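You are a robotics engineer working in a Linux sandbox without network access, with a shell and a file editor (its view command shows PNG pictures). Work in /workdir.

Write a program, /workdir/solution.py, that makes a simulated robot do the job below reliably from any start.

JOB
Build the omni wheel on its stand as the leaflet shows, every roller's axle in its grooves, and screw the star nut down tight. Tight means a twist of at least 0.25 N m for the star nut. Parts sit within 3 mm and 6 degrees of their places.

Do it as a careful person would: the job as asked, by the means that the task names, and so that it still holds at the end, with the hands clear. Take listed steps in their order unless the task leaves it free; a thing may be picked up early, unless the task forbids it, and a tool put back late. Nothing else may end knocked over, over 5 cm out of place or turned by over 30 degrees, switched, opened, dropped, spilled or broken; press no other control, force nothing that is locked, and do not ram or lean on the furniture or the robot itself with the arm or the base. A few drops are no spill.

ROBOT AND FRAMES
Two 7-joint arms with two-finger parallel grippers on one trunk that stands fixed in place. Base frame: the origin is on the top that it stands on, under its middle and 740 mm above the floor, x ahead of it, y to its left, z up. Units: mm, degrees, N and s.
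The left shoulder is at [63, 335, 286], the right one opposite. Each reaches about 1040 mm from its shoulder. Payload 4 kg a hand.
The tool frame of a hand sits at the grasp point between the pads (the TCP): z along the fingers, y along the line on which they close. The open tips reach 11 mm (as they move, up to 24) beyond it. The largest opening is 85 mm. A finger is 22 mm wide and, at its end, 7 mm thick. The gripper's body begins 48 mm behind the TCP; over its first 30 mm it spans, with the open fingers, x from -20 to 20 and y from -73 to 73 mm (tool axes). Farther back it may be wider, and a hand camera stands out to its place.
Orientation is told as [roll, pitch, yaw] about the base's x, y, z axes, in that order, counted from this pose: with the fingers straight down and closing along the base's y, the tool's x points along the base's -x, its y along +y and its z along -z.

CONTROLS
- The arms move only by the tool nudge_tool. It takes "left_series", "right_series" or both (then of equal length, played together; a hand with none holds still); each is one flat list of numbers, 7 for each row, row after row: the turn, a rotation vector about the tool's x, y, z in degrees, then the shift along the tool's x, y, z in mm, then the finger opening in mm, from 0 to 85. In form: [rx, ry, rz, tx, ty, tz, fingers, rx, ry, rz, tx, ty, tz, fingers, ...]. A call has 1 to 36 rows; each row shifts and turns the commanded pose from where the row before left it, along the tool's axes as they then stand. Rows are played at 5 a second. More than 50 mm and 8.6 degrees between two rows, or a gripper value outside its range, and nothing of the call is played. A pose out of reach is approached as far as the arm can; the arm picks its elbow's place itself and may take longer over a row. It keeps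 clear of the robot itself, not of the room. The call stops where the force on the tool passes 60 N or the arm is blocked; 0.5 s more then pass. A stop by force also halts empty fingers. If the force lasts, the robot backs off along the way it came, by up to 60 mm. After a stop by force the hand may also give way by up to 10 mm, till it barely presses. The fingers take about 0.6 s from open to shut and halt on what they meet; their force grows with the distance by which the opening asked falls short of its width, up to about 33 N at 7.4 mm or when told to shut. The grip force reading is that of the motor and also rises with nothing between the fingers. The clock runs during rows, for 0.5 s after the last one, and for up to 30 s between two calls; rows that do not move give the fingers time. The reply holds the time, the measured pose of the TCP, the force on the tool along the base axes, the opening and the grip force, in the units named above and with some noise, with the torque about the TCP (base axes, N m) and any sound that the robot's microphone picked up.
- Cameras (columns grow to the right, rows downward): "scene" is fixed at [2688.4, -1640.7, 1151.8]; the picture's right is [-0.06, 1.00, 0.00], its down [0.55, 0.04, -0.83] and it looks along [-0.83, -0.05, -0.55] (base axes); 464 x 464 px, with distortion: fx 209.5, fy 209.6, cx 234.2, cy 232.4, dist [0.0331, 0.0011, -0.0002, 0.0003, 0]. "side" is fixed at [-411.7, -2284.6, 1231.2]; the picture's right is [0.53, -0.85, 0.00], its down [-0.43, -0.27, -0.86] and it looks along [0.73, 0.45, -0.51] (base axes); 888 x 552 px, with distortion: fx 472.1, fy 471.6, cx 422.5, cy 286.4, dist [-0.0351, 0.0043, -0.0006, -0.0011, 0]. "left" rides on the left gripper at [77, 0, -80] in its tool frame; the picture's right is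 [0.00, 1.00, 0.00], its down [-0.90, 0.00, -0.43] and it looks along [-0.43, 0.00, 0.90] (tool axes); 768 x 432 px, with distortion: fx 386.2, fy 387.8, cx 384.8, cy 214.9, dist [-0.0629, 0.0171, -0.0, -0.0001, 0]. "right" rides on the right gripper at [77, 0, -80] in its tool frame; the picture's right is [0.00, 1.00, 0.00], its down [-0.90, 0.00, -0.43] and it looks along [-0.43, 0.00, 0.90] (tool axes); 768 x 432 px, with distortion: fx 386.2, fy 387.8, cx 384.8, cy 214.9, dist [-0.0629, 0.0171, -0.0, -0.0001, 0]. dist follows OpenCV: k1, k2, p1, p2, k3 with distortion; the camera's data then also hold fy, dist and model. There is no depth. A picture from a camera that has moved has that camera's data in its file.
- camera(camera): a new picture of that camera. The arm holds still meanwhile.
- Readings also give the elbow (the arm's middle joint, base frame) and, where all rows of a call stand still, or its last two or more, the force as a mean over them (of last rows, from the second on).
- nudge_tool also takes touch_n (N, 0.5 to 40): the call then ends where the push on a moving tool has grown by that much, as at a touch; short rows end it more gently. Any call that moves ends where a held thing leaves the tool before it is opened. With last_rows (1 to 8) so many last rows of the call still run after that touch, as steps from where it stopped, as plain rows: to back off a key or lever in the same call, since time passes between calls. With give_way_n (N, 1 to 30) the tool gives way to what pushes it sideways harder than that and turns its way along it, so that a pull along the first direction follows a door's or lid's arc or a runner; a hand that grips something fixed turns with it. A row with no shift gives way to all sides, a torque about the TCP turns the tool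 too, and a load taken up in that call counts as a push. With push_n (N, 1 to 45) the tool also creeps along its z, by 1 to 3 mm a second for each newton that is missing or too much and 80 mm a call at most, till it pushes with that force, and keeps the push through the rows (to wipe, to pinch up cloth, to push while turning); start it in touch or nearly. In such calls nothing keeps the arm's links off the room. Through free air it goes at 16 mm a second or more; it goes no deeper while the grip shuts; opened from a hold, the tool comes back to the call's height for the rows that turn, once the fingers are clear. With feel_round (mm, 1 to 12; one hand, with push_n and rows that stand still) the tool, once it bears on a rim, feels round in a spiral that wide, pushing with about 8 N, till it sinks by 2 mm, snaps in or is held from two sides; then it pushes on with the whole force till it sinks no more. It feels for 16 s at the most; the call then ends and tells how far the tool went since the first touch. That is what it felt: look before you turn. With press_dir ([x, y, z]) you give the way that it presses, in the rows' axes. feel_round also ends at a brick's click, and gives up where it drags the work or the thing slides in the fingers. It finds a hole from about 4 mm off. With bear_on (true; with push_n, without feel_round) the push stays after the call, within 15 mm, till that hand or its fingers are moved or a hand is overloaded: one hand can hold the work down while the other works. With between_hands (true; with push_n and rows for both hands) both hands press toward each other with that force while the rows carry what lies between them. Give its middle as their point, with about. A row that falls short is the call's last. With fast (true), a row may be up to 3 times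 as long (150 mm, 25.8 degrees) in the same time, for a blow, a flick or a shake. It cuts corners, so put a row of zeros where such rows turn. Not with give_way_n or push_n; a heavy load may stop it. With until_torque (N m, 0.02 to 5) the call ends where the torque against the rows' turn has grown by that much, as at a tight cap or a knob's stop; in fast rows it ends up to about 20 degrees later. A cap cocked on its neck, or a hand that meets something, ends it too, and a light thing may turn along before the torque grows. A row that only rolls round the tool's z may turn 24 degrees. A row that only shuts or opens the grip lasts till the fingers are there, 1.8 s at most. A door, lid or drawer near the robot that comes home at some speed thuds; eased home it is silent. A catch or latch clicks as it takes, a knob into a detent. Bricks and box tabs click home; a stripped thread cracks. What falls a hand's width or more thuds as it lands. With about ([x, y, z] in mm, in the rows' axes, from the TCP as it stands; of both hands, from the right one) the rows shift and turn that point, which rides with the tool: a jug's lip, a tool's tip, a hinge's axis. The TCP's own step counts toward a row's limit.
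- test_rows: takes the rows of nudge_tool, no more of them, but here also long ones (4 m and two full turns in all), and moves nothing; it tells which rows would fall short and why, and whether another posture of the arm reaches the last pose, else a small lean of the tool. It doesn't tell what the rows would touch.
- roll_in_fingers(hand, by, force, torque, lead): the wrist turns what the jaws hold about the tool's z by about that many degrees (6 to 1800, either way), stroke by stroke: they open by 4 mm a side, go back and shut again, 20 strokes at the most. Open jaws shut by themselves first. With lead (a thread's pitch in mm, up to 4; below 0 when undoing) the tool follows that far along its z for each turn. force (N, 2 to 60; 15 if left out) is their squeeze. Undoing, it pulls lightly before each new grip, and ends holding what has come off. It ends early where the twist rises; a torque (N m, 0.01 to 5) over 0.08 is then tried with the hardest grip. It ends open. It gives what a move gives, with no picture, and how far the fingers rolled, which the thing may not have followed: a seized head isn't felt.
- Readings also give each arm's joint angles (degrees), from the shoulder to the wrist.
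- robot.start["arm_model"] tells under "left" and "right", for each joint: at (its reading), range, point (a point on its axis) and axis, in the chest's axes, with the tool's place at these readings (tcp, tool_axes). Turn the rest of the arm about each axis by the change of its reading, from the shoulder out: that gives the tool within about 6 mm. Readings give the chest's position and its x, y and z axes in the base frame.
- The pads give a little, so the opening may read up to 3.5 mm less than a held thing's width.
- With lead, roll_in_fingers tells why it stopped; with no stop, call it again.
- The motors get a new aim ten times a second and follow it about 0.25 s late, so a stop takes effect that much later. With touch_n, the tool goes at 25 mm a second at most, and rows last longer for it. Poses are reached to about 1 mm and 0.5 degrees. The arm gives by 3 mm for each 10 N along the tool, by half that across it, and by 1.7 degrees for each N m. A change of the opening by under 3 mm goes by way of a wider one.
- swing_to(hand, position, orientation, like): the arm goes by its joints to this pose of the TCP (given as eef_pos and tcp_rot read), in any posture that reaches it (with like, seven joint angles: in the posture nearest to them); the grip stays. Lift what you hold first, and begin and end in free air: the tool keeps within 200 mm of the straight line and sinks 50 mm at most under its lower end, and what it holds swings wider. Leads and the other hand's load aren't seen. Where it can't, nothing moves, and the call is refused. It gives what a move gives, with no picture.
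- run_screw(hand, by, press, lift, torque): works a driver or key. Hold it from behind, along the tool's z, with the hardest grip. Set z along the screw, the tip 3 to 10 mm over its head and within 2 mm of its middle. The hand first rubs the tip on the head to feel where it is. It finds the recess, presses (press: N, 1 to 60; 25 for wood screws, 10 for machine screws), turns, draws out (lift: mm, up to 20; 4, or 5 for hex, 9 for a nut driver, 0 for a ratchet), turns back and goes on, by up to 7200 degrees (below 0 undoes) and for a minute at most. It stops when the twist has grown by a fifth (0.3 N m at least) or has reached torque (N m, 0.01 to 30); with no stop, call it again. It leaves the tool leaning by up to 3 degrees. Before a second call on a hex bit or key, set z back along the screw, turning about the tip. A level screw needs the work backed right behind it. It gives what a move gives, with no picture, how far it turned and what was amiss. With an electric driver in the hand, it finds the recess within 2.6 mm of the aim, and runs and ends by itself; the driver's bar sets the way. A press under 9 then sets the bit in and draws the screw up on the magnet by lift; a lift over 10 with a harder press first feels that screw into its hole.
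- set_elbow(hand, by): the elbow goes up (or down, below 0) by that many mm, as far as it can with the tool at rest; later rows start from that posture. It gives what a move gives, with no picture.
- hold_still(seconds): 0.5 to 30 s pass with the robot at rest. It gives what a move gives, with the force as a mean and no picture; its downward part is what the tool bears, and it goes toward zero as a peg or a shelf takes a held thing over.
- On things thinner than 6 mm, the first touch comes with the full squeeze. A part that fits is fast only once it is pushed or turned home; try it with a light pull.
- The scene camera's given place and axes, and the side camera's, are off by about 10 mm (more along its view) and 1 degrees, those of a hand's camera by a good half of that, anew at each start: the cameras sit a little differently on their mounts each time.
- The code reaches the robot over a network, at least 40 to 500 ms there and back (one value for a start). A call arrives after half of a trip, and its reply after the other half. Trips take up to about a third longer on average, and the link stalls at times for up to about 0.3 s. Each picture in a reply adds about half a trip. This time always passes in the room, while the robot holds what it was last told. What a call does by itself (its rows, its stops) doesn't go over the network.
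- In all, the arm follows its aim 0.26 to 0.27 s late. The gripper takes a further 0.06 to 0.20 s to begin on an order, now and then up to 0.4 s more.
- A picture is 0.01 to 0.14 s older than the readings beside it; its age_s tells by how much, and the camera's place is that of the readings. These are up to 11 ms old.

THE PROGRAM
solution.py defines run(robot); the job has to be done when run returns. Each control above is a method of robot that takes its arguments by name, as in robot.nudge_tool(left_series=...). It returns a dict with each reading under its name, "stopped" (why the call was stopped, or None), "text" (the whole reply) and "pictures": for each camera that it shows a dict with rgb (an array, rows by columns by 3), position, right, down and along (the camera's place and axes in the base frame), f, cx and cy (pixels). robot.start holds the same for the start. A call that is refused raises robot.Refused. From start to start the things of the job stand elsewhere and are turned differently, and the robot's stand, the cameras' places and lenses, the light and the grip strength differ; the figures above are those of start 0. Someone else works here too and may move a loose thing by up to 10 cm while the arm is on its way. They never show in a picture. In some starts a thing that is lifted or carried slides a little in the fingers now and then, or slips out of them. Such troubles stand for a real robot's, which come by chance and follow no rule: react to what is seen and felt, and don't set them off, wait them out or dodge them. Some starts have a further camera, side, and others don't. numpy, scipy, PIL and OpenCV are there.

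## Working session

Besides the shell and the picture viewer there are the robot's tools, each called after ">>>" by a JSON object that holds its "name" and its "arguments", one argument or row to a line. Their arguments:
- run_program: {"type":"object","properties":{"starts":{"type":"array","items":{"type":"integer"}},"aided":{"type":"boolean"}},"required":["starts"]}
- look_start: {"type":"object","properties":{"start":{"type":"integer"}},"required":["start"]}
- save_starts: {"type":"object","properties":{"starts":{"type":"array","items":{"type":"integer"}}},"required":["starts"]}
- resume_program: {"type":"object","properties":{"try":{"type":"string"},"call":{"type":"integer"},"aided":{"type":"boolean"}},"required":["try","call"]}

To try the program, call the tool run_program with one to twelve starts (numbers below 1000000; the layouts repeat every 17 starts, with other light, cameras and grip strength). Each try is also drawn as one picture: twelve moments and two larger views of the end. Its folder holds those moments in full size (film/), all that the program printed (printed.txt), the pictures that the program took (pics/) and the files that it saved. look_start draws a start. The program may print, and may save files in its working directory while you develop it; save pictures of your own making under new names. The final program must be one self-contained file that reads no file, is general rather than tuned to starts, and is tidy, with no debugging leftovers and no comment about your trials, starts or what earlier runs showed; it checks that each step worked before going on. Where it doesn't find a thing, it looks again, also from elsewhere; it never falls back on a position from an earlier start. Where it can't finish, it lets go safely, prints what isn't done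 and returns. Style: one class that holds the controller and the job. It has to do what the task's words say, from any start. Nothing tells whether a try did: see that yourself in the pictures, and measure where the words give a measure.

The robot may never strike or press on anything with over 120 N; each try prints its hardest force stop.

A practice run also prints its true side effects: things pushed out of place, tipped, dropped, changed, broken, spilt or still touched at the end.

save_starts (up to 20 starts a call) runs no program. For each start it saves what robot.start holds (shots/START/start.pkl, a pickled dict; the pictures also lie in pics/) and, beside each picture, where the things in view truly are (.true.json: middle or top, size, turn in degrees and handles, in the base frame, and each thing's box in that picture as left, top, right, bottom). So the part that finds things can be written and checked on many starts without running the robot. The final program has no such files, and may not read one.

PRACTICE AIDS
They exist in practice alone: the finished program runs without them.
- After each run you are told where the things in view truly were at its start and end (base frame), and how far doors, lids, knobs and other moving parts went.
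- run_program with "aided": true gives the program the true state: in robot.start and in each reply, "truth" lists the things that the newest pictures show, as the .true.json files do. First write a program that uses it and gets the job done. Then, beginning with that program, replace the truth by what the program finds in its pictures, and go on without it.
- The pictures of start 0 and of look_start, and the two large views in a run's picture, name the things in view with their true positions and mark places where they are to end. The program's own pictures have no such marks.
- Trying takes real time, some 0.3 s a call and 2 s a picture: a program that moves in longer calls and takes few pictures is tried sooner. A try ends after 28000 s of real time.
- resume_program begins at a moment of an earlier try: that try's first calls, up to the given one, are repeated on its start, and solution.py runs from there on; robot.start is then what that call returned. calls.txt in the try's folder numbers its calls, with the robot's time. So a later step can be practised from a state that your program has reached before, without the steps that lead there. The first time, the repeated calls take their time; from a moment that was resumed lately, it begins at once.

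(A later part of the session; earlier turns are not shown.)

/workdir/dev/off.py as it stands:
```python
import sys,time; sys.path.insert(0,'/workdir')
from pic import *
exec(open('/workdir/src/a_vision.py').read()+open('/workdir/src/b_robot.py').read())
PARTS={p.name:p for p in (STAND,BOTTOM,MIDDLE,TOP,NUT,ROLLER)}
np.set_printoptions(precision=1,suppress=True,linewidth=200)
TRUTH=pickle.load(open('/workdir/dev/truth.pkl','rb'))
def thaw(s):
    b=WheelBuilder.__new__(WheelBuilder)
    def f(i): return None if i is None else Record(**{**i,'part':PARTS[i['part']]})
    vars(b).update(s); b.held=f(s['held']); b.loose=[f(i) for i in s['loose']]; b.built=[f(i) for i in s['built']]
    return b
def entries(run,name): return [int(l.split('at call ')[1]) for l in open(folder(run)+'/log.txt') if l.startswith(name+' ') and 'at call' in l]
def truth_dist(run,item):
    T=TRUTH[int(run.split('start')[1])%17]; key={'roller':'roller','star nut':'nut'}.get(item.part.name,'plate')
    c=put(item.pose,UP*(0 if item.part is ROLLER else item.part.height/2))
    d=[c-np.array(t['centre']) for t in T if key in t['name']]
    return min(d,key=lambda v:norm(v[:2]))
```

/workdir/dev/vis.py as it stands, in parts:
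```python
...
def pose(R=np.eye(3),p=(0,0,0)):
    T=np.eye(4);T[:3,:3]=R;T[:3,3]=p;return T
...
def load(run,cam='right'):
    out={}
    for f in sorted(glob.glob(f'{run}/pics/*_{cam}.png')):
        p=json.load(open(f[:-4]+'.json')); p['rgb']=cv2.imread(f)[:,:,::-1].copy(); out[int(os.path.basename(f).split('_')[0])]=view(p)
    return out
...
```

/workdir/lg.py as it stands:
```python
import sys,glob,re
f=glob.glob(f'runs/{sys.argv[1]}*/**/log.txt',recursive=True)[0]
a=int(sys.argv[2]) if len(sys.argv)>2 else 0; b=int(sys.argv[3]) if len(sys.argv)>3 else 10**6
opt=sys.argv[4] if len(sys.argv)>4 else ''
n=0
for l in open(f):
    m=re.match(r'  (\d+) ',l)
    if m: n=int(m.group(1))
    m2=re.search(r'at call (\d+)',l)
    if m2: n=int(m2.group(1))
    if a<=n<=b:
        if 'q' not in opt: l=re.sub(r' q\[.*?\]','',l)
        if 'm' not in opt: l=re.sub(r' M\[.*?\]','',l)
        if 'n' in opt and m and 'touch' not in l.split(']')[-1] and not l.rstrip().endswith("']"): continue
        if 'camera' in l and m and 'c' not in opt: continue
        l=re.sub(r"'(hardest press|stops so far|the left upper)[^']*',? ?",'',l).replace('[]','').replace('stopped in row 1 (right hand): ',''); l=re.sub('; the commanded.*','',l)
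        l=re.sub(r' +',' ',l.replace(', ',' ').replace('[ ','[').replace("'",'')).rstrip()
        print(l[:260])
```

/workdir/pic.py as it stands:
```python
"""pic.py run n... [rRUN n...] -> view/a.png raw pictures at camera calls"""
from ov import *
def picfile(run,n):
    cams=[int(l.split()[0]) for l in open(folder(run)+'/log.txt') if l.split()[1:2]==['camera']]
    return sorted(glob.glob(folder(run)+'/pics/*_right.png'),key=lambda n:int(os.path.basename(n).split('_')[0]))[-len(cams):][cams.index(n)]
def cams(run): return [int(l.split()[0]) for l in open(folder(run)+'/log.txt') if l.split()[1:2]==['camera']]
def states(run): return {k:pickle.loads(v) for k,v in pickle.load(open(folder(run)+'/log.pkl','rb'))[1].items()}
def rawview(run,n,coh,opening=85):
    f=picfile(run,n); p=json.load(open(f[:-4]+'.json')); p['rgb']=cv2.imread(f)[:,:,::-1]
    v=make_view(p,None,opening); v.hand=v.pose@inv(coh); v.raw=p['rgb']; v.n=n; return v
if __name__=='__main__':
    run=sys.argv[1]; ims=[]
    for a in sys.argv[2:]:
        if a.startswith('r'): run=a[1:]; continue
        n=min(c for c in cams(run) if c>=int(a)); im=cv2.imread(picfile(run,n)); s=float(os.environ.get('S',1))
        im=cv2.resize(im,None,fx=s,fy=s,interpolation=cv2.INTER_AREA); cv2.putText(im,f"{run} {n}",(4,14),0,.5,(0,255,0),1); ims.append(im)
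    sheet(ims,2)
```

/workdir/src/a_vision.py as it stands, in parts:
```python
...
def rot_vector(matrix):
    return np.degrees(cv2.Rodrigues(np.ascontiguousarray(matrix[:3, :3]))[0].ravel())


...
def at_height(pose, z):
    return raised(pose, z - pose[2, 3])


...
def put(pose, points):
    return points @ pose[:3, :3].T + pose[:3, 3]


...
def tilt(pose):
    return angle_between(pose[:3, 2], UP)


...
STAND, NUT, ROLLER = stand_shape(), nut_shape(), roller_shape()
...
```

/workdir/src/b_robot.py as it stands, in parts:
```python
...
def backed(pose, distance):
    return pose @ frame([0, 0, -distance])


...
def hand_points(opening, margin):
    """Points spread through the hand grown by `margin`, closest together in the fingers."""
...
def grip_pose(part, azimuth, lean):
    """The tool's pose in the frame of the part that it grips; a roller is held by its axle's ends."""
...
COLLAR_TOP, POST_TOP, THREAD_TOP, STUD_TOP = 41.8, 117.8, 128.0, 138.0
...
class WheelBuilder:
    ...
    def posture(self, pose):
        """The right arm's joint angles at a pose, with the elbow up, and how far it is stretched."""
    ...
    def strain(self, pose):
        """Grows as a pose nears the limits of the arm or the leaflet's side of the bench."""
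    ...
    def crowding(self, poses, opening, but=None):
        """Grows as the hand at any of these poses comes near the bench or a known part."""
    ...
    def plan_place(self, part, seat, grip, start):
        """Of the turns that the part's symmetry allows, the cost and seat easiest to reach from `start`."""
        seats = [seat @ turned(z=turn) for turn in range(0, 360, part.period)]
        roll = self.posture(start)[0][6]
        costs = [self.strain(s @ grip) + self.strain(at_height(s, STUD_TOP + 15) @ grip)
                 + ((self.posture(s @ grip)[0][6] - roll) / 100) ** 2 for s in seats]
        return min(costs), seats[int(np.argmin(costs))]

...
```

```bash
cd /workdir && n=$(grep "add_nut" runs/015_start43/log.txt | sed 's/.*at call //'); python3 lg.py 015_start43 $n $((n+26)) q | cut -c1-210 | head -50
```

```text
 fit yellow plate [515.6 -91.4 95.7] h16.9 t0.2 d[0.1 0.1 -0.1][0.2 -0. -0. ] s0.98
add_nut at call 403
fetch [star nut ] at call 403
 404 nudge1 t865.5 [473.7 -51.4 225.2] [0.2 34.6 137.0] F[0.3 0.1 -0.5] w57.9 q[55 32 2 89 36 68 -114]
 405 swing0 t874.5 [870.9 -180.3 224.8] [-8.3 40.1 -150.8] F[-0.4 0.3 0.8] w57.9 q[1 57 0 44 -33 51 46]
 406 nudge6 t876.6 [870.0 -179.1 103.1] [-9.1 40.1 -150.7] F[0.2 0.3 0.4] w57.9 q[-1 64 -6 51 -36 39 56]
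 408 nudge6 t879.2 [922.5 -253.6 94.5] [-8.5 40.4 -150.6] F[-0.4 0.4 1.2] w57.9 q[-6 76 -3 26 -33 53 53]
 fit star nut [963.6 -211.1 1.9] h35.5 t12.3 d[-1.1 0.4 1.4][-0.7 1.2 -0.6] s0.95
grasp [star nut ] at call 409
 410 nudge2 {touch_n: 6} t883.9 [944.6 -230.0 55.3] [-7.5 39.5 -150.6] F[0.2 0.0 -0.4] w57.9 q[-2 88 4 2 -35 62 43] [right hand out of reach approached as far as the arm can: row 2 (row 2: joint 4 at its end (1
 411 nudge3 t885.4 [944.5 -230.0 55.2] [-7.5 39.5 -150.7] F[0.8 -0.2 0.1] w57.9 q[-2 88 4 2 -35 62 43]
 412 nudge4 t887.2 [921.6 -251.1 97.0] [-7.3 39.0 -150.0] F[-0.7 0.3 0.8] w57.9 q[-4 75 2 25 -36 55 51]
grasp -> False
 413 nudge4 t890.2 [920.2 -252.4 224.4] [-7.2 39.2 -150.1] F[0.5 0.6 -0.8] w57.9 q[-4 75 6 2 -34 75 38]
 414 swing0 t893.2 [871.5 -177.1 225.3] [-7.7 38.9 -150.7] F[-0.7 1.0 0.2] w57.9 q[2 57 0 42 -31 53 43]
 415 nudge6 t895.2 [871.2 -178.0 105.5] [-7.3 39.0 -150.1] F[-0.2 -0.4 -0.3] w57.9 q[0 64 -5 50 -33 39 53]
 417 nudge6 t897.9 [922.1 -251.6 96.0] [-7.3 39.0 -150.1] F[-1.2 0.6 0.0] w57.9 q[-5 75 -3 25 -31 54 50]
 fit star nut [963.6 -211.3 2.2] h35.4 t12.4 d[-0.3 -0.1 0.3][0.2 0.1 -0.1] s0.95
grasp [star nut ] at call 418
 419 nudge2 {touch_n: 6} t902.7 [943.5 -229.7 56.7] [-7.2 39.0 -150.5] F[-0.1 1.4 -0.5] w57.9 q[-2 88 2 2 -31 62 42] [right hand out of reach approached as far as the arm can: row 2 (row 2: joint 4 at its end (
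 420 nudge3 t904.1 [943.5 -229.8 56.6] [-7.2 39.0 -150.5] F[0.3 0.3 -0.2] w57.9 q[-2 88 2 2 -31 62 42]
 421 nudge4 t906.0 [922.4 -251.6 97.4] [-8.0 39.1 -150.5] F[0.5 0.0 0.4] w57.9 q[-5 76 -2 24 -32 55 50]
grasp -> False
 422 nudge4 t909.3 [920.8 -250.9 224.2] [-7.6 39.3 -150.6] F[-0.2 -0.4 -0.1] w57.9 q[-4 75 5 2 -33 74 37]
 423 swing0 t912.2 [872.0 -177.4 225.3] [-7.6 38.9 -150.5] F[0.1 0.0 -0.5] w57.9 q[2 57 -1 42 -30 53 43]
 424 nudge6 t914.3 [871.5 -177.7 105.8] [-7.7 38.9 -150.5] F[0.1 0.8 1.2] w57.9 q[0 64 -6 50 -32 39 52]
 426 nudge6 t916.9 [921.3 -250.9 97.1] [-7.7 38.8 -150.5] F[0.6 0.0 0.1] w57.9 q[-5 76 -4 25 -30 55 49]
 fit star nut [963.6 -211.3 2.1] h35.4 t12.4 d[0.1 -0. -0.2][-0.2 0.1 -0.1] s0.95
grasp [star nut ] at call 427
 428 nudge2 {touch_n: 6} t921.1 [942.0 -232.5 63.2] [-7.6 38.6 -150.9] F[-0.6 -0.1 -0.2] w57.9 q[-2 88 2 2 -31 63 42] [right hand out of reach approached as far as the arm can: row 2 (row 2: joint 4 at its end 
 429 nudge3 t922.6 [942.0 -232.5 63.2] [-7.6 38.6 -150.9] F[0.2 -0.2 -0.2] w57.9 q[-2 88 2 2 -31 63 42]
```

```bash
cd /workdir/dev && python3 - <<'E'
from off import *
run='015_start43'; S=states(run); b=thaw(S[409]); print(b.links,b.shoulder)
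item=[i for i in b.loose if i.part is NUT][0]; print(item.pose.round(2)); seat=at_height(b.stand,THREAD_TOP); rows=[]
for az in range(0,360,60):
    for lean in (35,40,45,50,55,60,65,70):
        g=grip_pose(NUT,az,lean); G=item.pose@g
        if b.strain(G)<900:
            pts=put(G,hand_points(58,0)); body=put(G,np.array([[-60,0,-78],[-45,0,-310],[-20,73,-48],[-20,-73,-48]]))
            print(az,lean,'real lean',round(180-tilt(G)),'stretch',round(b.posture(G)[1]),'strain',round(b.strain(G)),round(b.strain(backed(G,85))),'place',round(b.plan_place(NUT,seat,g,G)[0]),'crowd',b.crowding([backed(G,d) for d in (0,20,50)],58,item),'minz',pts[:,2].min().round(1),body[:,2].round())
E
cd ..; python3 lg.py 015_start43 196 243 m | cut -c1-200 | head -60
```

```text
[420.8 314.4 309.5] [  61.9 -334.9  285.7]
[[   0.8   -0.6    0.2  963.6]
 [   0.6    0.8    0.  -211.1]
 [  -0.2    0.1    1.     1.9]
 [   0.     0.     0.     1. ]]
0 55 real lean 45 stretch 736 strain 538 2 place 1 crowd 8.0 minz 4.6 [ 44. 220.  43.  58.]
0 60 real lean 49 stretch 722 strain 259 0 place 4 crowd 8.0 minz 3.9 [ 34. 196.  37.  52.]
0 65 real lean 54 stretch 711 strain 110 5 place 7 crowd 8.0 minz 3.0 [ 24. 171.  31.  46.]
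0 70 real lean 59 stretch 703 strain 52 34 place 22 crowd 8.0 minz 1.8 [ 13. 144.  25.  40.]
300 60 real lean 50 stretch 740 strain 623 13 place 1 crowd 8.0 minz 3.5 [ 33. 195.  52.  36.]
300 65 real lean 55 stretch 730 strain 393 0 place 2 crowd 8.0 minz 2.7 [ 23. 169.  46.  30.]
300 70 real lean 60 stretch 723 strain 268 11 place 17 crowd 8.0 minz 1.5 [ 13. 143.  40.  24.]
 196 nudge2 t449.3 [711.1 -130.1 50.4] [0.0 10.3 138.9] F[0.8 0.0 1.0] M[-0.01 0.0 0.01] w74.4
 197 nudge3 t451.1 [711.1 -130.0 50.8] [-0.1 10.3 138.9] F[-0.6 -0.6 0.7] M[-0.11 -0.03 0.07] w58.1
 198 nudge1 {touch_n: 15} t452.4 [711.0 -130.4 60.5] [-0.2 10.1 138.8] F[-0.5 -0.9 -2.6] M[0.0 -0.03 0.02] w58.1
 199 nudge3 t453.9 [711.2 -130.2 60.8] [-0.2 10.2 138.9] F[0.3 -1.2 -2.4] M[0.01 0.04 -0.01] w58.1
 200 nudge6 t455.9 [700.7 -120.3 158.2] [-0.2 10.2 138.9] F[-0.4 0.3 -2.2] M[0.01 -0.03 0.01] w58.1
 fit white plate [701.9 -121.8 117.1] h3.9 t0.2 d[0. -0.1 0.2][0.2 0.2 -0. ] s0.94
grasp -> True
thread_on [ np.float64(59.8)] at call 201
 202 nudge2 t458.0 [700.6 -119.6 224.8] [-0.1 10.1 138.9] F[0.0 0.3 -3.3] M[-0.03 0.01 0.03] w58.1
 203 swing0 t461.1 [513.9 -89.5 225.3] [0.1 10.6 151.7] F[-0.5 -0.5 -1.8] M[0.02 0.02 -0.01] w58.0
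 204 nudge4 t462.8 [513.8 -90.9 193.9] [-0.1 10.2 152.1] F[-0.4 -1.2 -2.1] M[0.03 0.01 -0.01] w58.0
 fit white plate [517.5 -93.1 151.7] h17.3 t4.1 d[1.6 -1.5 -1.1][-2.9 -3. 0.1] s0.87
 206 nudge1 {touch_n: 8} t464.9 [513.7 -90.5 184.8] [0.1 6.4 152.1] F[0.0 -0.4 -2.3] M[-0.01 0.02 0.01] w58.0
 207 nudge1 {touch_n: 8} t466.7 [514.3 -90.7 163.2] [0.1 6.3 151.6] F[-0.7 -0.1 1.6] M[0.0 0.09 -0.02] w58.0
 208 nudge2 t468.0 [514.2 -90.6 162.9] [0.2 6.1 151.7] F[-2.3 -0.6 2.4] M[0.02 0.16 0.03] w58.0
 209 nudge1 {touch_n: 8} t469.3 [513.6 -90.2 162.3] [0.1 6.3 151.6] F[-0.7 0.7 -1.9] M[0.01 0.01 0.02] w58.0 the force on the tool changed by as much as was asked
 210 nudge3 t470.8 [514.4 -90.7 167.4] [0.1 6.4 151.6] F[-0.6 0.1 -1.8] M[0.01 0.03 0.0] w58.0
 fit white plate [516.9 -92.5 122.2] h16.7 t3.1 d[1.3 -1.2 -3.1][-2. -2. -0.1] s0.92
 212 nudge1 {touch_n: 8} t472.6 [514.7 -90.6 165.7] [0.3 3.4 152.2] F[-0.2 -0.4 -2.9] M[-0.01 0.03 -0.01] w58.0
 213 nudge1 {touch_n: 8} t473.9 [513.7 -90.5 154.4] [0.2 3.3 151.7] F[-2.4 0.2 -1.7] M[0.05 0.04 -0.03] w58.0
 214 nudge1 {touch_n: 8} t475.9 [514.2 -90.4 138.3] [0.2 2.9 151.8] F[-2.4 -0.7 -2.5] M[0.0 0.15 0.03] w58.0 the force on the tool changed by as much as was asked
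 215 nudge3 t477.4 [514.0 -90.5 143.8] [0.1 3.0 151.8] F[-2.8 0.4 -2.9] M[0.04 0.1 0.01] w58.0
 fit white plate [515.9 -91.8 97.4] h16.8 t2.4 d[1.1 -1.1 -0.6][-1.9 -1.9 -0. ] s0.96
 217 nudge1 {touch_n: 8} t480.1 [515.6 -91.3 120.5] [0.1 0.8 153.5] F[-5.7 0.3 0.3] M[-0.04 0.26 -0.03] w58.0
 218 nudge1 {touch_n: 8} t481.7 [515.6 -91.0 114.0] [0.3 0.9 153.4] F[-4.1 0.9 -1.4] M[-0.04 0.09 0.0] w58.0 the force on the tool changed by as much as was asked
 219 nudge3 t483.2 [515.5 -91.1 116.9] [0.2 0.8 153.4] F[-3.1 1.1 -3.2] M[0.08 0.1 0.01] w58.0
 fit white plate [515.9 -91.7 70.9] h18.3 t0.3 d[-0. -0. 0.1][-0.1 0.1 -0.1] s0.95
 221 nudge1 {touch_n: 8} t485.1 [515.3 -91.3 118.9] [0.0 1.1 150.8] F[-3.8 0.0 -2.9] M[0.05 0.15 0.02] w58.0
 222 nudge1 {touch_n: 8} t486.7 [515.7 -91.4 115.0] [-0.1 0.7 150.8] F[-1.1 1.4 -2.0] M[0.07 0.04 0.0] w58.0 the force on the tool changed by as much as was asked
 223 nudge3 t488.1 [515.6 -91.4 118.6] [-0.2 0.9 150.8] F[-3.3 0.2 -3.6] M[0.03 0.14 0.0] w58.0
 fit white plate [515.9 -91.7 72.7] h15.8 t0.3 d[-0. 0. 0.][0.1 0.1 0. ] s0.96
 225 nudge1 {touch_n: 8} t490.2 [515.5 -91.3 119.2] [0.0 0.6 154.8] F[-3.6 0.8 -2.6] M[0.03 0.05 -0.01] w58.0
 226 nudge1 {touch_n: 8} t491.8 [515.5 -91.3 114.8] [0.0 0.7 154.7] F[-0.5 0.1 -1.7] M[0.02 -0.01 0.03] w58.0 the force on the tool changed by as much as was asked
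 227 nudge3 t493.3 [515.5 -91.2 119.4] [0.0 0.9 154.8] F[-2.4 0.3 -3.0] M[0.02 0.11 0.01] w58.0
 fit white plate [515.6 -91.5 73.2] h19.7 t0.1 d[-0. 0.1 0. ][0.1 0.1 -0. ] s0.95
 229 nudge1 {touch_n: 8} t495.3 [515.4 -91.3 118.7] [0.0 1.0 149.3] F[-2.4 -0.8 -2.1] M[-0.08 0.12 0.06] w58.0
 230 nudge1 {touch_n: 8} t496.8 [515.6 -91.3 115.0] [0.0 0.9 148.8] F[-1.8 -0.3 -2.0] M[0.0 0.07 0.0] w58.0 the force on the tool changed by as much as was asked
 231 nudge3 t498.3 [515.4 -91.1 119.3] [0.0 0.9 148.8] F[-1.0 0.8 -2.6] M[0.03 -0.01 -0.03] w58.0
!! Mishap the white plate does not go down (call 231)
free_hand [] at call 231
let_go [74.0 40] at call 231
 232 nudge3 t500.0 [515.4 -91.1 119.2] [0.0 0.9 148.8] F[1.4 -0.6 0.2] M[0.0 -0.01 0.0] w73.8
 233 nudge4 t501.7 [515.4 -90.2 160.1] [0.0 1.0 148.9] F[-0.9 -0.4 -0.5] M[0.0 -0.02 -0.01] w73.8
 234 nudge2 t502.9 [514.4 -89.8 224.5] [-0.1 1.0 148.9] F[0.0 0.0 -0.2] M[0.03 -0.01 0.05] w73.8
follow_stand at call 234
 235 swing0 t504.9 [482.5 -91.1 326.3] [-0.1 25.0 180.0] F[0.7 -0.3 -0.3] M[0.0 -0.04 0.0] w73.8
 236 nudge4 t506.6 [482.9 -91.4 324.8] [-0.1 24.9 179.9] F[0.1 0.4 0.2] M[0.01 -0.02 -0.02] w84.7
 fit stand [514.9 -90.9 0.2] h16.8 t0.1 d[-0.3 0.8 0.2][-0.1 -0.1 -0.1] s0.66
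see_on_stand [white plate np.float64(55.8) np.float64(62.8)] at call 237
 238 swing0 t509.4 [481.3 -91.8 224.3] [0.0 25.3 179.9] F[-0.7 0.0 0.1] M[0.02 0.01 0.01] w84.7
 239 nudge4 t511.1 [481.7 -90.9 206.2] [-0.1 24.8 179.9] F[-0.4 -0.3 0.1] M[0.01 -0.01 0.0] w84.7
 fit white plate [515.4 -91.6 68.4] h14.1 t0.2 d[-0.1 -0. 8.6][-0. -0.2 -2.9] s0.94
 241 nudge4 t513.8 [521.3 -91.6 204.9] [0.0 24.8 179.9] F[-0.6 0.9 -0.5] M[-0.02 0.02 -0.04] w84.7
 fit white plate [515.3 -91.6 68.7] h14.0 t0.2 d[-0.2 0.1 8.9][0.2 -0.1 -2.9] s0.95
!! see_on_stand -> None (call 242)
search [white plate] at call 242
follow_stand at call 242
 243 nudge1 t515.9 [521.0 -91.7 225.7] [-0.1 24.8 179.9] F[0.0 -0.1 0.1] M[-0.02 -0.01 0.01] w84.7
```

```bash
cd /workdir && python3 sm.py 015_start48 015_start49 015_start50 | grep -v tighten | cut -c1-170; python3 lg.py 015_start34 186 222 | grep -v "^ [0-9]* swing0 t" | cut -c1-150 | head -48; grep -B12 "grasp -> False" runs/015_start39/log.txt | cut -c1-150 | sed 's/, / /g'
```

```text
== 015_start48 press 
1  nudge1 [457.6 -408.6 305.3] F[0.8 -0.7 -0.2] [34 21 64 92 -19 79 -148] 
48 thread_on  np.flo swing0 [520.6 -217.1 224.6] F[0.5 -0.7 0.8]  stopped (right hand): the held thing left the tool
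!! Mishap the orange plate slipped (call 48)
!! see_on_stand -> None (call 58)
270 lay_roller white  swing0 [283.5 -89.9 229.4] F[-1.0 0.4 -0.6]  stopped (right hand): the held thing left the tool
!! Mishap the roller slipped (call 270)
!! touch_roller -> None (call 279)
462 let_go 60 nudge6 [502.1 -206.8 232.6] F[0.2 -0.8 -0.2] [38 26 32 91 -14 68 -67] 
== 015_start49 press 
1  nudge2 [476.4 -447.1 268.2] F[0.4 0.3 0.5] [18 23 49 92 -18 73 -146] 
== 015_start50 press 
1  nudge2 [392.8 -486.8 332.1] F[-0.3 0.2 0.3] [1 8 31 94 -4 79 -149] 
 186 nudge6 t397.2 [693.1 -108.8 135.6] [-0.1 10.2 127.2] F[0.5 -0.7 0.6] w74.3
 fit white plate [703.5 -122.5 9.9] h81.8 t0.0 d[0.7 -0.2 -0.6][0.1 -0.1 -0. ] s0.95
grasp [white plate ] at call 187
 188 nudge3 {touch_n: 6} t401.8 [701.4 -121.8 49.0] [-0.1 10.2 126.7] F[0.0 0.2 0.1] w74.3
 189 nudge2 t402.9 [702.1 -121.2 50.4] [-0.1 10.2 126.7] F[-0.4 -0.2 0.1] w74.3
 190 nudge3 t404.5 [702.1 -121.1 50.8] [-0.1 10.2 126.7] F[-1.2 -0.4 0.3] w58.2
 191 nudge1 {touch_n: 15} t405.6 [702.7 -120.7 60.0] [-0.1 10.2 126.7] F[0.0 -0.5 -2.4] w58.2
 192 nudge3 t406.8 [702.8 -120.7 60.5] [-0.1 10.2 126.7] F[0.0 -0.3 -2.4] w58.2
 193 nudge6 t409.3 [693.6 -108.6 159.1] [-0.1 10.2 126.7] F[0.0 -0.8 -0.3] w0.1 stopped in row 6 (right hand): the held thing left the tool
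!! Mishap the white plate slipped (call 193)
free_hand [] at call 193
let_go [16.1 40] at call 193
 194 nudge3 t411.0 [693.6 -108.6 159.1] [-0.1 10.2 126.7] F[-0.6 0.4 0.5] w15.8
 195 nudge4 t412.4 [691.3 -103.8 198.5] [-0.1 10.2 126.7] F[-0.2 0.0 0.6] w15.8
 196 nudge1 t413.3 [691.4 -102.3 223.9] [-0.1 10.2 126.8] F[0.6 0.0 -0.8] w15.8
follow_stand at call 196
 198 nudge4 t419.1 [477.4 -139.8 325.1] [0.1 24.9 -179.7] F[-0.2 0.4 0.4] w85.4
 fit stand [508.9 -138.4 0.2] h90.0 t0.1 d[0.1 0.9 0.2][-0.1 -0.1 -0.1] s0.91
 fit stand [508.9 -138.4 0.2] h90.0 t0.1 d[0.3 0.3 0.2][-0.1 -0.1 0.1] s0.91
see_on_stand [white plate np.float64(55.8) np.float64(62.8)] at call 199
 201 nudge4 t423.2 [475.3 -139.4 205.9] [0.1 24.9 180.0] F[0.3 -1.2 -0.1] w85.4
 fit white plate [509.8 -138.2 45.7] h90.1 t0.4 d[ 0.2 -0. -14.1][0.3 0.3 -0.1] s0.50
 203 nudge1 t424.6 [475.4 -138.7 224.9] [0.1 24.9 180.0] F[0.3 0.1 0.4] w85.4
 205 nudge4 t427.2 [515.7 -138.2 204.5] [-0.1 25.3 179.9] F[-0.1 0.2 0.5] w85.4
 fit white plate [508.5 -138.4 54.4] h90.1 t0.4 d[-0. 1.4 -5.4][0.4 -0.1 -0.1] s0.28
!! see_on_stand -> None (call 206)
search [white plate] at call 206
follow_stand at call 206
 207 nudge1 t428.7 [515.8 -138.2 225.7] [-0.1 25.3 179.9] F[-0.4 -0.2 -0.4] w85.4
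 209 nudge4 t431.9 [476.9 -139.0 325.3] [0.0 25.1 179.9] F[0.6 -0.3 0.2] w85.4
 fit stand [509.2 -138.3 0.2] h90.0 t0.1 d[0.2 0.6 0.2][-0.1 -0. -0.1] s0.88
 fit stand [509.2 -138.3 0.2] h90.0 t0.1 d[0.4 0. 0.2][-0.1 -0. 0.1] s0.88
survey [] at call 210
 212 nudge4 t436.5 [527.4 -200.4 335.7] [0.0 25.1 179.9] F[0.9 0.2 0.4] w85.4
 fit white plate [754.5 -122.7 8.8] h7.9 t0.1 d[0.4 -0.8 1.8][0. 0.1 0. ] s0.91
 215 nudge4 t441.1 [727.3 -199.7 335.7] [0.0 25.1 179.9] F[-0.2 -0.1 -0.4] w85.4
 fit white plate [754.4 -123.1 9.9] h7.8 t0.1 d[0.3 -1.2 2.9][0. 0.1 -0. ] s0.94
 218 nudge4 t447.4 [237.4 -210.1 335.1] [-0.1 24.9 -179.9] F[-0.2 0.6 0.4] w85.4
fetch [white plate ] at call 219
 221 nudge6 t456.6 [744.3 -136.7 134.2] [0.0 10.2 -126.9] F[-0.1 -0.1 0.7] w73.9
 fit white plate [754.7 -123.1 10.1] h7.8 t0.2 d[0.3 0. 0.2][-0.2 0. -0. ] s0.96
grasp [white plate ] at call 222
  90 nudge6  t218.2 [297.0 -152.5 121.1] [1.9 10.1 102.1] F[0.1 -0.1 0.3] M[-0.02 0.0 0.0] w75.8 q[42 21 -3 124 12 44 -133]  
  91 camera 
    fit roller [ 297.9 -170.4   29.5] h102.7 t1.8 d[-0.5 -0.3  0.1][ 0.  -0.   0.8] s0.52
grasp ['roller' ''] at call 91
  92 nudge2 {'touch_n': 6} t222.9 [295.6 -169.3 42.4] [2.0 10.1 103.1] F[-1.1 -0.1 -0.3] M[0.01 0.01 -0.01] w75.8 q[43 31 1 130 17 26 -1
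  93 nudge2  t224.0 [298.1 -169.2 40.9] [2.0 10.1 103.1] F[0.3 -0.1 -0.8] M[0.04 0.0 0.04] w75.8 q[43 32 1 130 17 26 -135]  
  94 nudge3  t225.6 [298.9 -168.7 41.4] [1.6 10.1 102.8] F[2.4 0.0 0.7] M[-0.03 0.01 -0.04] w62.2 q[43 32 1 130 17 26 -135]  
  95 nudge1 {'touch_n': 15} t226.7 [298.5 -169.7 49.7] [1.6 10.0 102.6] F[-1.3 -0.2 -7.5] M[0.09 -0.17 -0.1] w62.2 q[43 30 1 130 16 27 -
  96 nudge3  t228.0 [298.5 -168.4 51.6] [1.7 9.8 102.9] F[-0.4 1.3 -7.2] M[0.04 -0.15 -0.13] w62.2 q[42 30 0 130 16 28 -134]  
  97 nudge1 {'touch_n': 5} t229.4 [299.4 -168.9 45.3] [1.9 9.8 103.0] F[-0.2 1.0 -6.2] M[0.0 -0.01 -0.1] w62.2 q[42 31 1 130 16 27 -134]
  98 nudge3  t231.1 [299.3 -168.9 45.3] [1.4 10.0 102.9] F[0.0 0.0 -0.5] M[-0.02 0.01 0.01] w76.7 q[43 31 1 130 17 26 -135]  
  99 nudge4  t232.7 [298.2 -151.5 123.1] [2.0 9.9 103.0] F[-0.5 0.7 0.2] M[0.02 0.03 -0.01] w76.7 q[43 20 -2 123 12 44 -131]  
grasp -> False
```

```bash
cd /workdir && cat ov2.py | head -20; python3 - <<'E'
import glob,pickle,sys
sys.path.insert(0,'src')
from a_vision import *
np.set_printoptions(precision=2,suppress=True,linewidth=200)
for f in sorted(glob.glob('runs/015*/log.pkl')):
    L=pickle.load(open(f,'rb'))[0]
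    es=[e for e in L if e['a'][:1]==(20,) and e['part']=='roller']
    m=[e for e in L if e['part']=='orange plate' and e['a'][:1]==(4,)][-1]['mount']; m0=[e for e in L if e['part']=='stand' and e['a'][:1]==(4,)][-1]['mount']
    print(f.split('/')[1][4:],' '.join(f"{e['n']}:{e['support']:.2f}/{tilt(e['pose']):.1f}" for e in es), '| mount',(m[:3,3]-m0[:3,3]).round(1),rot_vector(m),rot_vector(m0))
E
```

```text
"""ov2.py run n ... : two-view fits"""
from pic import *
run=sys.argv[1]; ims=[]
for a in sys.argv[2:]:
    if a.startswith('r'): run=a[1:]; continue
    e=[e for e in logs(run) if e['n']==int(a)][0]
    for x in (dict(e,n=e['first'][0],hand=e['first'][1],opening=e['first'][2]),e):
        im=draw(viewof(run,x),PARTS[e['part']],e['pose'],e['mount'],[(PARTS[n],p) for n,p in e['others']],330,.6)
        cv2.putText(im,f"{run} {x['n']} s{e['support']:.2f}",(4,14),0,.5,(255,255,0),1); ims.append(im)
sheet(ims,4)
start34 87:0.79/1.1 112:0.81/1.2 136:0.87/1.2 163:0.83/1.3 250:0.75/1.0 275:0.81/0.7 300:0.84/0.8 325:0.84/0.4 | mount [ 0.3 -0.9  0.7] [-0.07  0.09 -0.13] [ 0.12  0.16 -0.16]
start35 94:0.80/1.1 121:0.79/1.2 148:0.79/0.9 180:0.77/0.7 234:0.80/0.7 264:0.79/1.0 297:0.81/1.0 326:0.81/0.7 | mount [ 0.5 -0.4  0.3] [-0.33 -0.15 -0.87] [-0.24 -0.05 -0.87]
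start37 92:0.82/0.6 118:0.77/1.0 146:0.79/0.8 173:0.81/0.7 223:0.78/1.0 251:0.70/0.4 275:0.77/0.4 302:0.75/0.2 | mount [ 0.1 -0.5 -1. ] [-0.05  0.3   0.16] [0.08 0.3  0.24]
start39 91:0.52/1.8 105:0.67/1.4 130:0.66/1.4 155:0.71/0.8 181:0.82/1.3 232:0.56/0.7 261:0.74/0.9 288:0.75/0.9 314:0.78/0.7 | mount [ 1.  -0.6  1.1] [-0.05  0.4   0.02] [0.03 0.58 0.04]
start40 92:0.78/0.9 118:0.76/1.0 143:0.78/1.2 168:0.79/1.4 219:0.71/0.6 244:0.72/0.6 268:0.79/0.8 295:0.72/0.6 | mount [ 0.8 -0.5 -0.1] [-0.41  0.29 -0.08] [-0.29  0.39 -0.2 ]
start43 88:0.68/1.0 115:0.81/0.8 144:0.79/1.3 171:0.73/0.9 282:0.68/0.5 307:0.73/0.0 332:0.73/0.7 356:0.77/1.1 | mount [ 0.2 -0.3 -0.3] [-0.34 -0.28  0.58] [-0.27 -0.23  0.58]
start44 91:0.78/1.0 122:0.74/1.2 148:0.76/1.0 173:0.71/0.9 225:0.70/0.5 250:0.69/0.9 277:0.25/0.1 277:0.25/0.9 277:0.29/14.1 283:0.79/0.5 307:0.79/0.4 | mount [-0.4  0.2 -0.9] [-0.04  0.28  0.63] [-0.    0.22  0.75]
start45 89:0.72/1.4 115:0.70/1.1 140:0.69/1.2 165:0.87/0.9 213:0.69/0.5 238:0.78/0.6 263:0.71/0.7 288:0.79/0.6 | mount [ 0.   0.4 -0.3] [0.26 0.65 0.11] [0.2  0.64 0.14]
start46 92:0.72/1.3 123:0.76/1.2 152:0.77/0.9 181:0.75/0.9 230:0.82/1.2 259:0.77/0.6 285:0.75/0.7 310:0.86/0.4 | mount [ 0.5 -0.3  0.6] [-0.49 -0.02 -0.06] [-0.44  0.06 -0.1 ]
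start48 124:0.82/1.1 150:0.80/1.1 177:0.74/0.7 202:0.77/0.5 260:0.58/0.9 297:0.92/0.1 322:0.70/0.6 348:0.74/0.6 373:0.74/0.7 | mount [ 0.2 -0.4  0.4] [-0.21 -0.47 -0.25] [-0.16 -0.4  -0.16]
start49 93:0.78/1.2 118:0.77/0.8 143:0.74/0.9 168:0.74/1.2 217:0.84/0.9 243:0.72/0.7 268:0.84/0.5 292:0.76/1.0 | mount [ 0.7 -0.8  1. ] [-0.    0.7   0.07] [0.13 0.82 0.02]
start50 90:0.57/1.2 115:0.68/0.6 140:0.67/1.1 169:0.72/1.0 221:0.66/1.0 246:0.83/0.5 271:0.81/0.6 297:0.77/0.9 | mount [ 0.7 -0.2 -0.1] [ 0.08 -0.5   0.81] [ 0.16 -0.38  0.71]
```

```bash
cd /workdir && python3 ov2.py 015_start39 91 232 r015_start44 277 r015_start50 90 r015_start34 136 r015_start48 260
```

```text
(no output)
```

View /workdir/view/a.png

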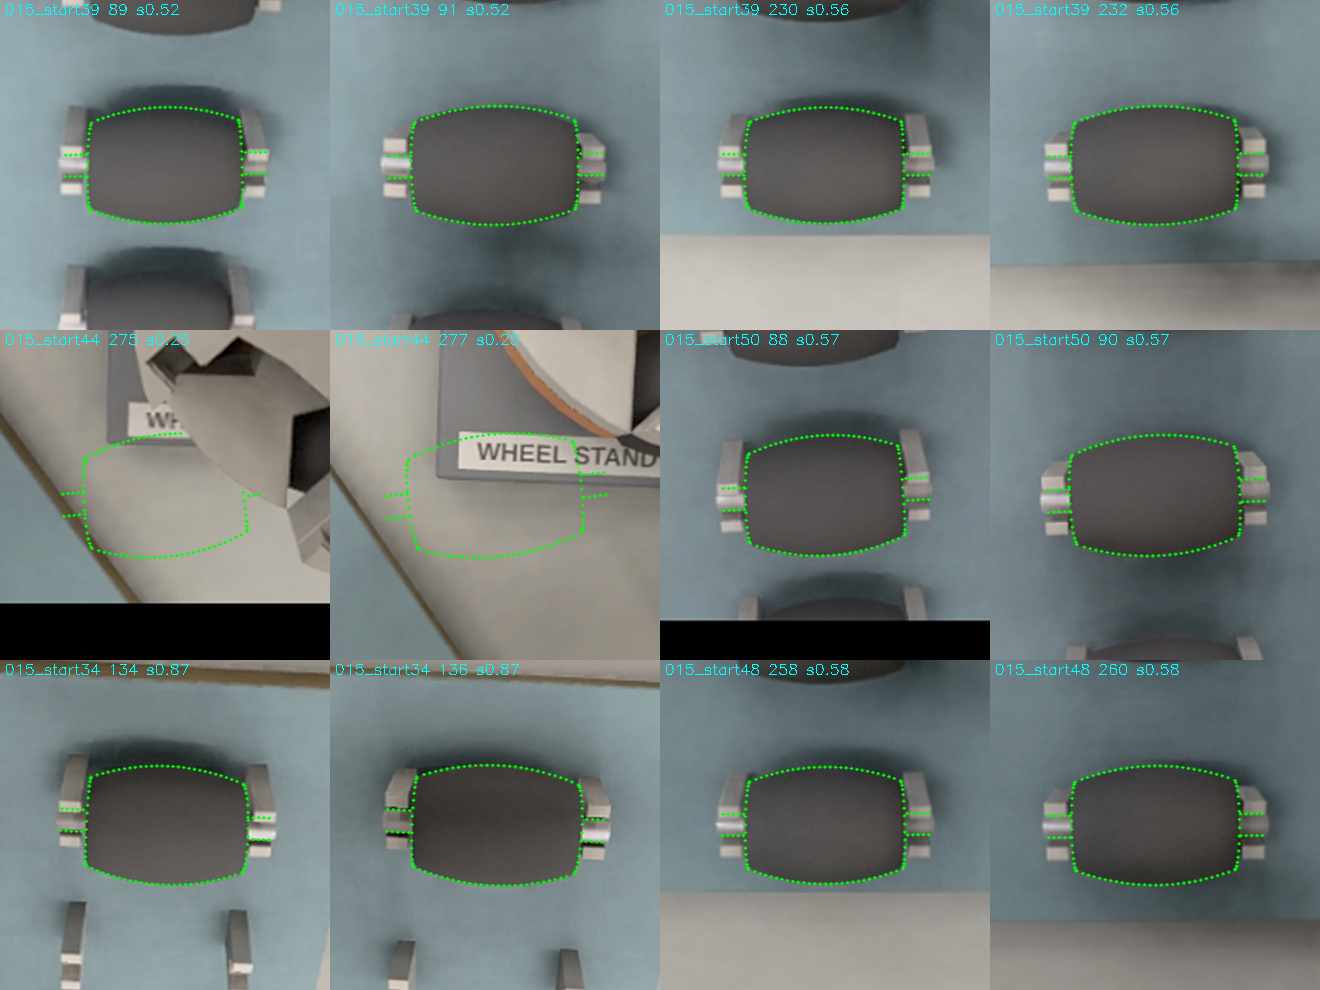

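```bash
cd /workdir && python3 lg.py 015_start48 48 78 | grep -v "^ [0-9]* swing0 t\|nudge" | cut -c1-130 | head -24;  python3 lg.py 015_start48 270 298 | grep -v "^ [0-9]* swing0 t\|nudge" | cut -c1-130 | grep -v "s0.[56]" | head -30; S=0.8 python3 pic.py 015_start48 52 75 275 297
```

```text
!! Mishap the orange plate slipped (call 48)
free_hand [] at call 48
let_go [16.1 40] at call 48
follow_stand at call 50
 fit stand [501.4 -208. 0.2] h29.7 t0.0 d[-0.2 0.3 0.2][0. 0. -0.3] s0.81
 fit stand [501.4 -208. 0.2] h29.7 t0.0 d[1.5 -0.7 0.2][0. 0. 0.6] s0.80
see_on_stand [orange plate np.float64(37.8) np.float64(44.8)] at call 53
 fit orange plate [502.3 -208.6 51.2] h31.9 t0.4 d[0.3 -0.7 9.4][0. 0.4 1.9] s0.08
 fit orange plate [499.6 -206.7 47. ] h31.1 t2.5 d[-1.1 2.4 5.2][-1.9 -1.6 1.1] s0.09
!! see_on_stand -> None (call 58)
search [orange plate] at call 58
follow_stand at call 58
 fit stand [501.4 -208.4 0.2] h29.7 t0.0 d[-0.4 -0.1 0.2][-0. -0. -0.3] s0.80
 fit stand [501.4 -208.4 0.2] h29.7 t0.0 d[1.4 -1.1 0.2][-0. -0. 0.6] s0.80
survey [] at call 62
 fit orange plate [648.9 -245.4 11.2] h3.9 t1.8 d[-1.1 0.6 4.2][0.6 1.7 -0. ] s0.87
 fit orange plate [648.1 -245. 12. ] h4.0 t2.7 d[0.2 1. 5. ][0.8 2.6 0. ] s0.90
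fetch [orange plate ] at call 71
 fit orange plate [648.5 -245.2 11.9] h4.0 t2.3 d[0.4 -0.3 -0.2][0.2 -0.5 -0. ] s0.92
grasp [orange plate ] at call 74
!! Mishap the roller slipped (call 270)
free_hand [] at call 270
let_go [16.1 40] at call 270
follow_stand at call 272
 fit stand [501.3 -207.7 0.2] h30.0 t0.2 d[-0.1 0.6 0.2][-0.1 -0.1 -0. ] s0.80
 fit stand [501.4 -207.7 0.2] h30.0 t0.2 d[0.4 0.2 0.2][-0.1 -0.1 -1.4] s0.83
touch_roller [] at call 275
!! touch_roller -> None (call 279)
search [roller] at call 279
follow_stand at call 279
 fit stand [501.4 -207.7 0.2] h30.0 t0.2 d[-0. 0.5 0.2][-0.1 -0.1 0. ] s0.81
 fit stand [501.5 -207.7 0.2] h30.0 t0.2 d[0.5 0.1 0.2][-0.1 -0.1 -1.3] s0.84
survey [] at call 283
 fit roller [444.8 -194.6 26. ] h165.4 t0.0 d[-2.3 2.2 -0. ][0. -0. -2.6] s1.00
 fit roller [537.7 -239.4 25.9] h151.9 t0.0 d[0.1 0.5 -0.1][-0. -0. 1.9] s1.00
 fit roller [546.7 -208.4 26. ] h2.4 t0.0 d[-0.5 -1.4 0. ][0. 0. -3.6] s0.90
 fit roller [439.6 -222. 26. ] h173.4 t0.0 d[-0.3 -3.1 -0. ][-0. 0. -0.6] s0.75
 fit roller [257. -93. 25.6] h120.0 t0.5 d[-0.3 1.3 -0.4][0.5 -0. 0. ] s0.95
 fit roller [207.4 -182.1 27.2] h91.0 t1.0 d[-0.1 -1.4 1.2][-1. 0. 1.] s0.94
 fit roller [206.7 -242.1 26.7] h91.6 t0.7 d[-0.1 -1.7 0.7][-0.7 -0. 1.6] s0.97
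 fit roller [206.6 -301.8 27.9] h90.2 t0.7 d[0.2 -1.6 1.9][-0.7 0. 0.2] s0.92
fetch [roller ] at call 292
 fit roller [256.9 -93.1 25.4] h119.2 t0.1 d[-0.1 0.1 -0.1][-0.4 0. -0.8] s0.92
grasp [roller ] at call 297
```

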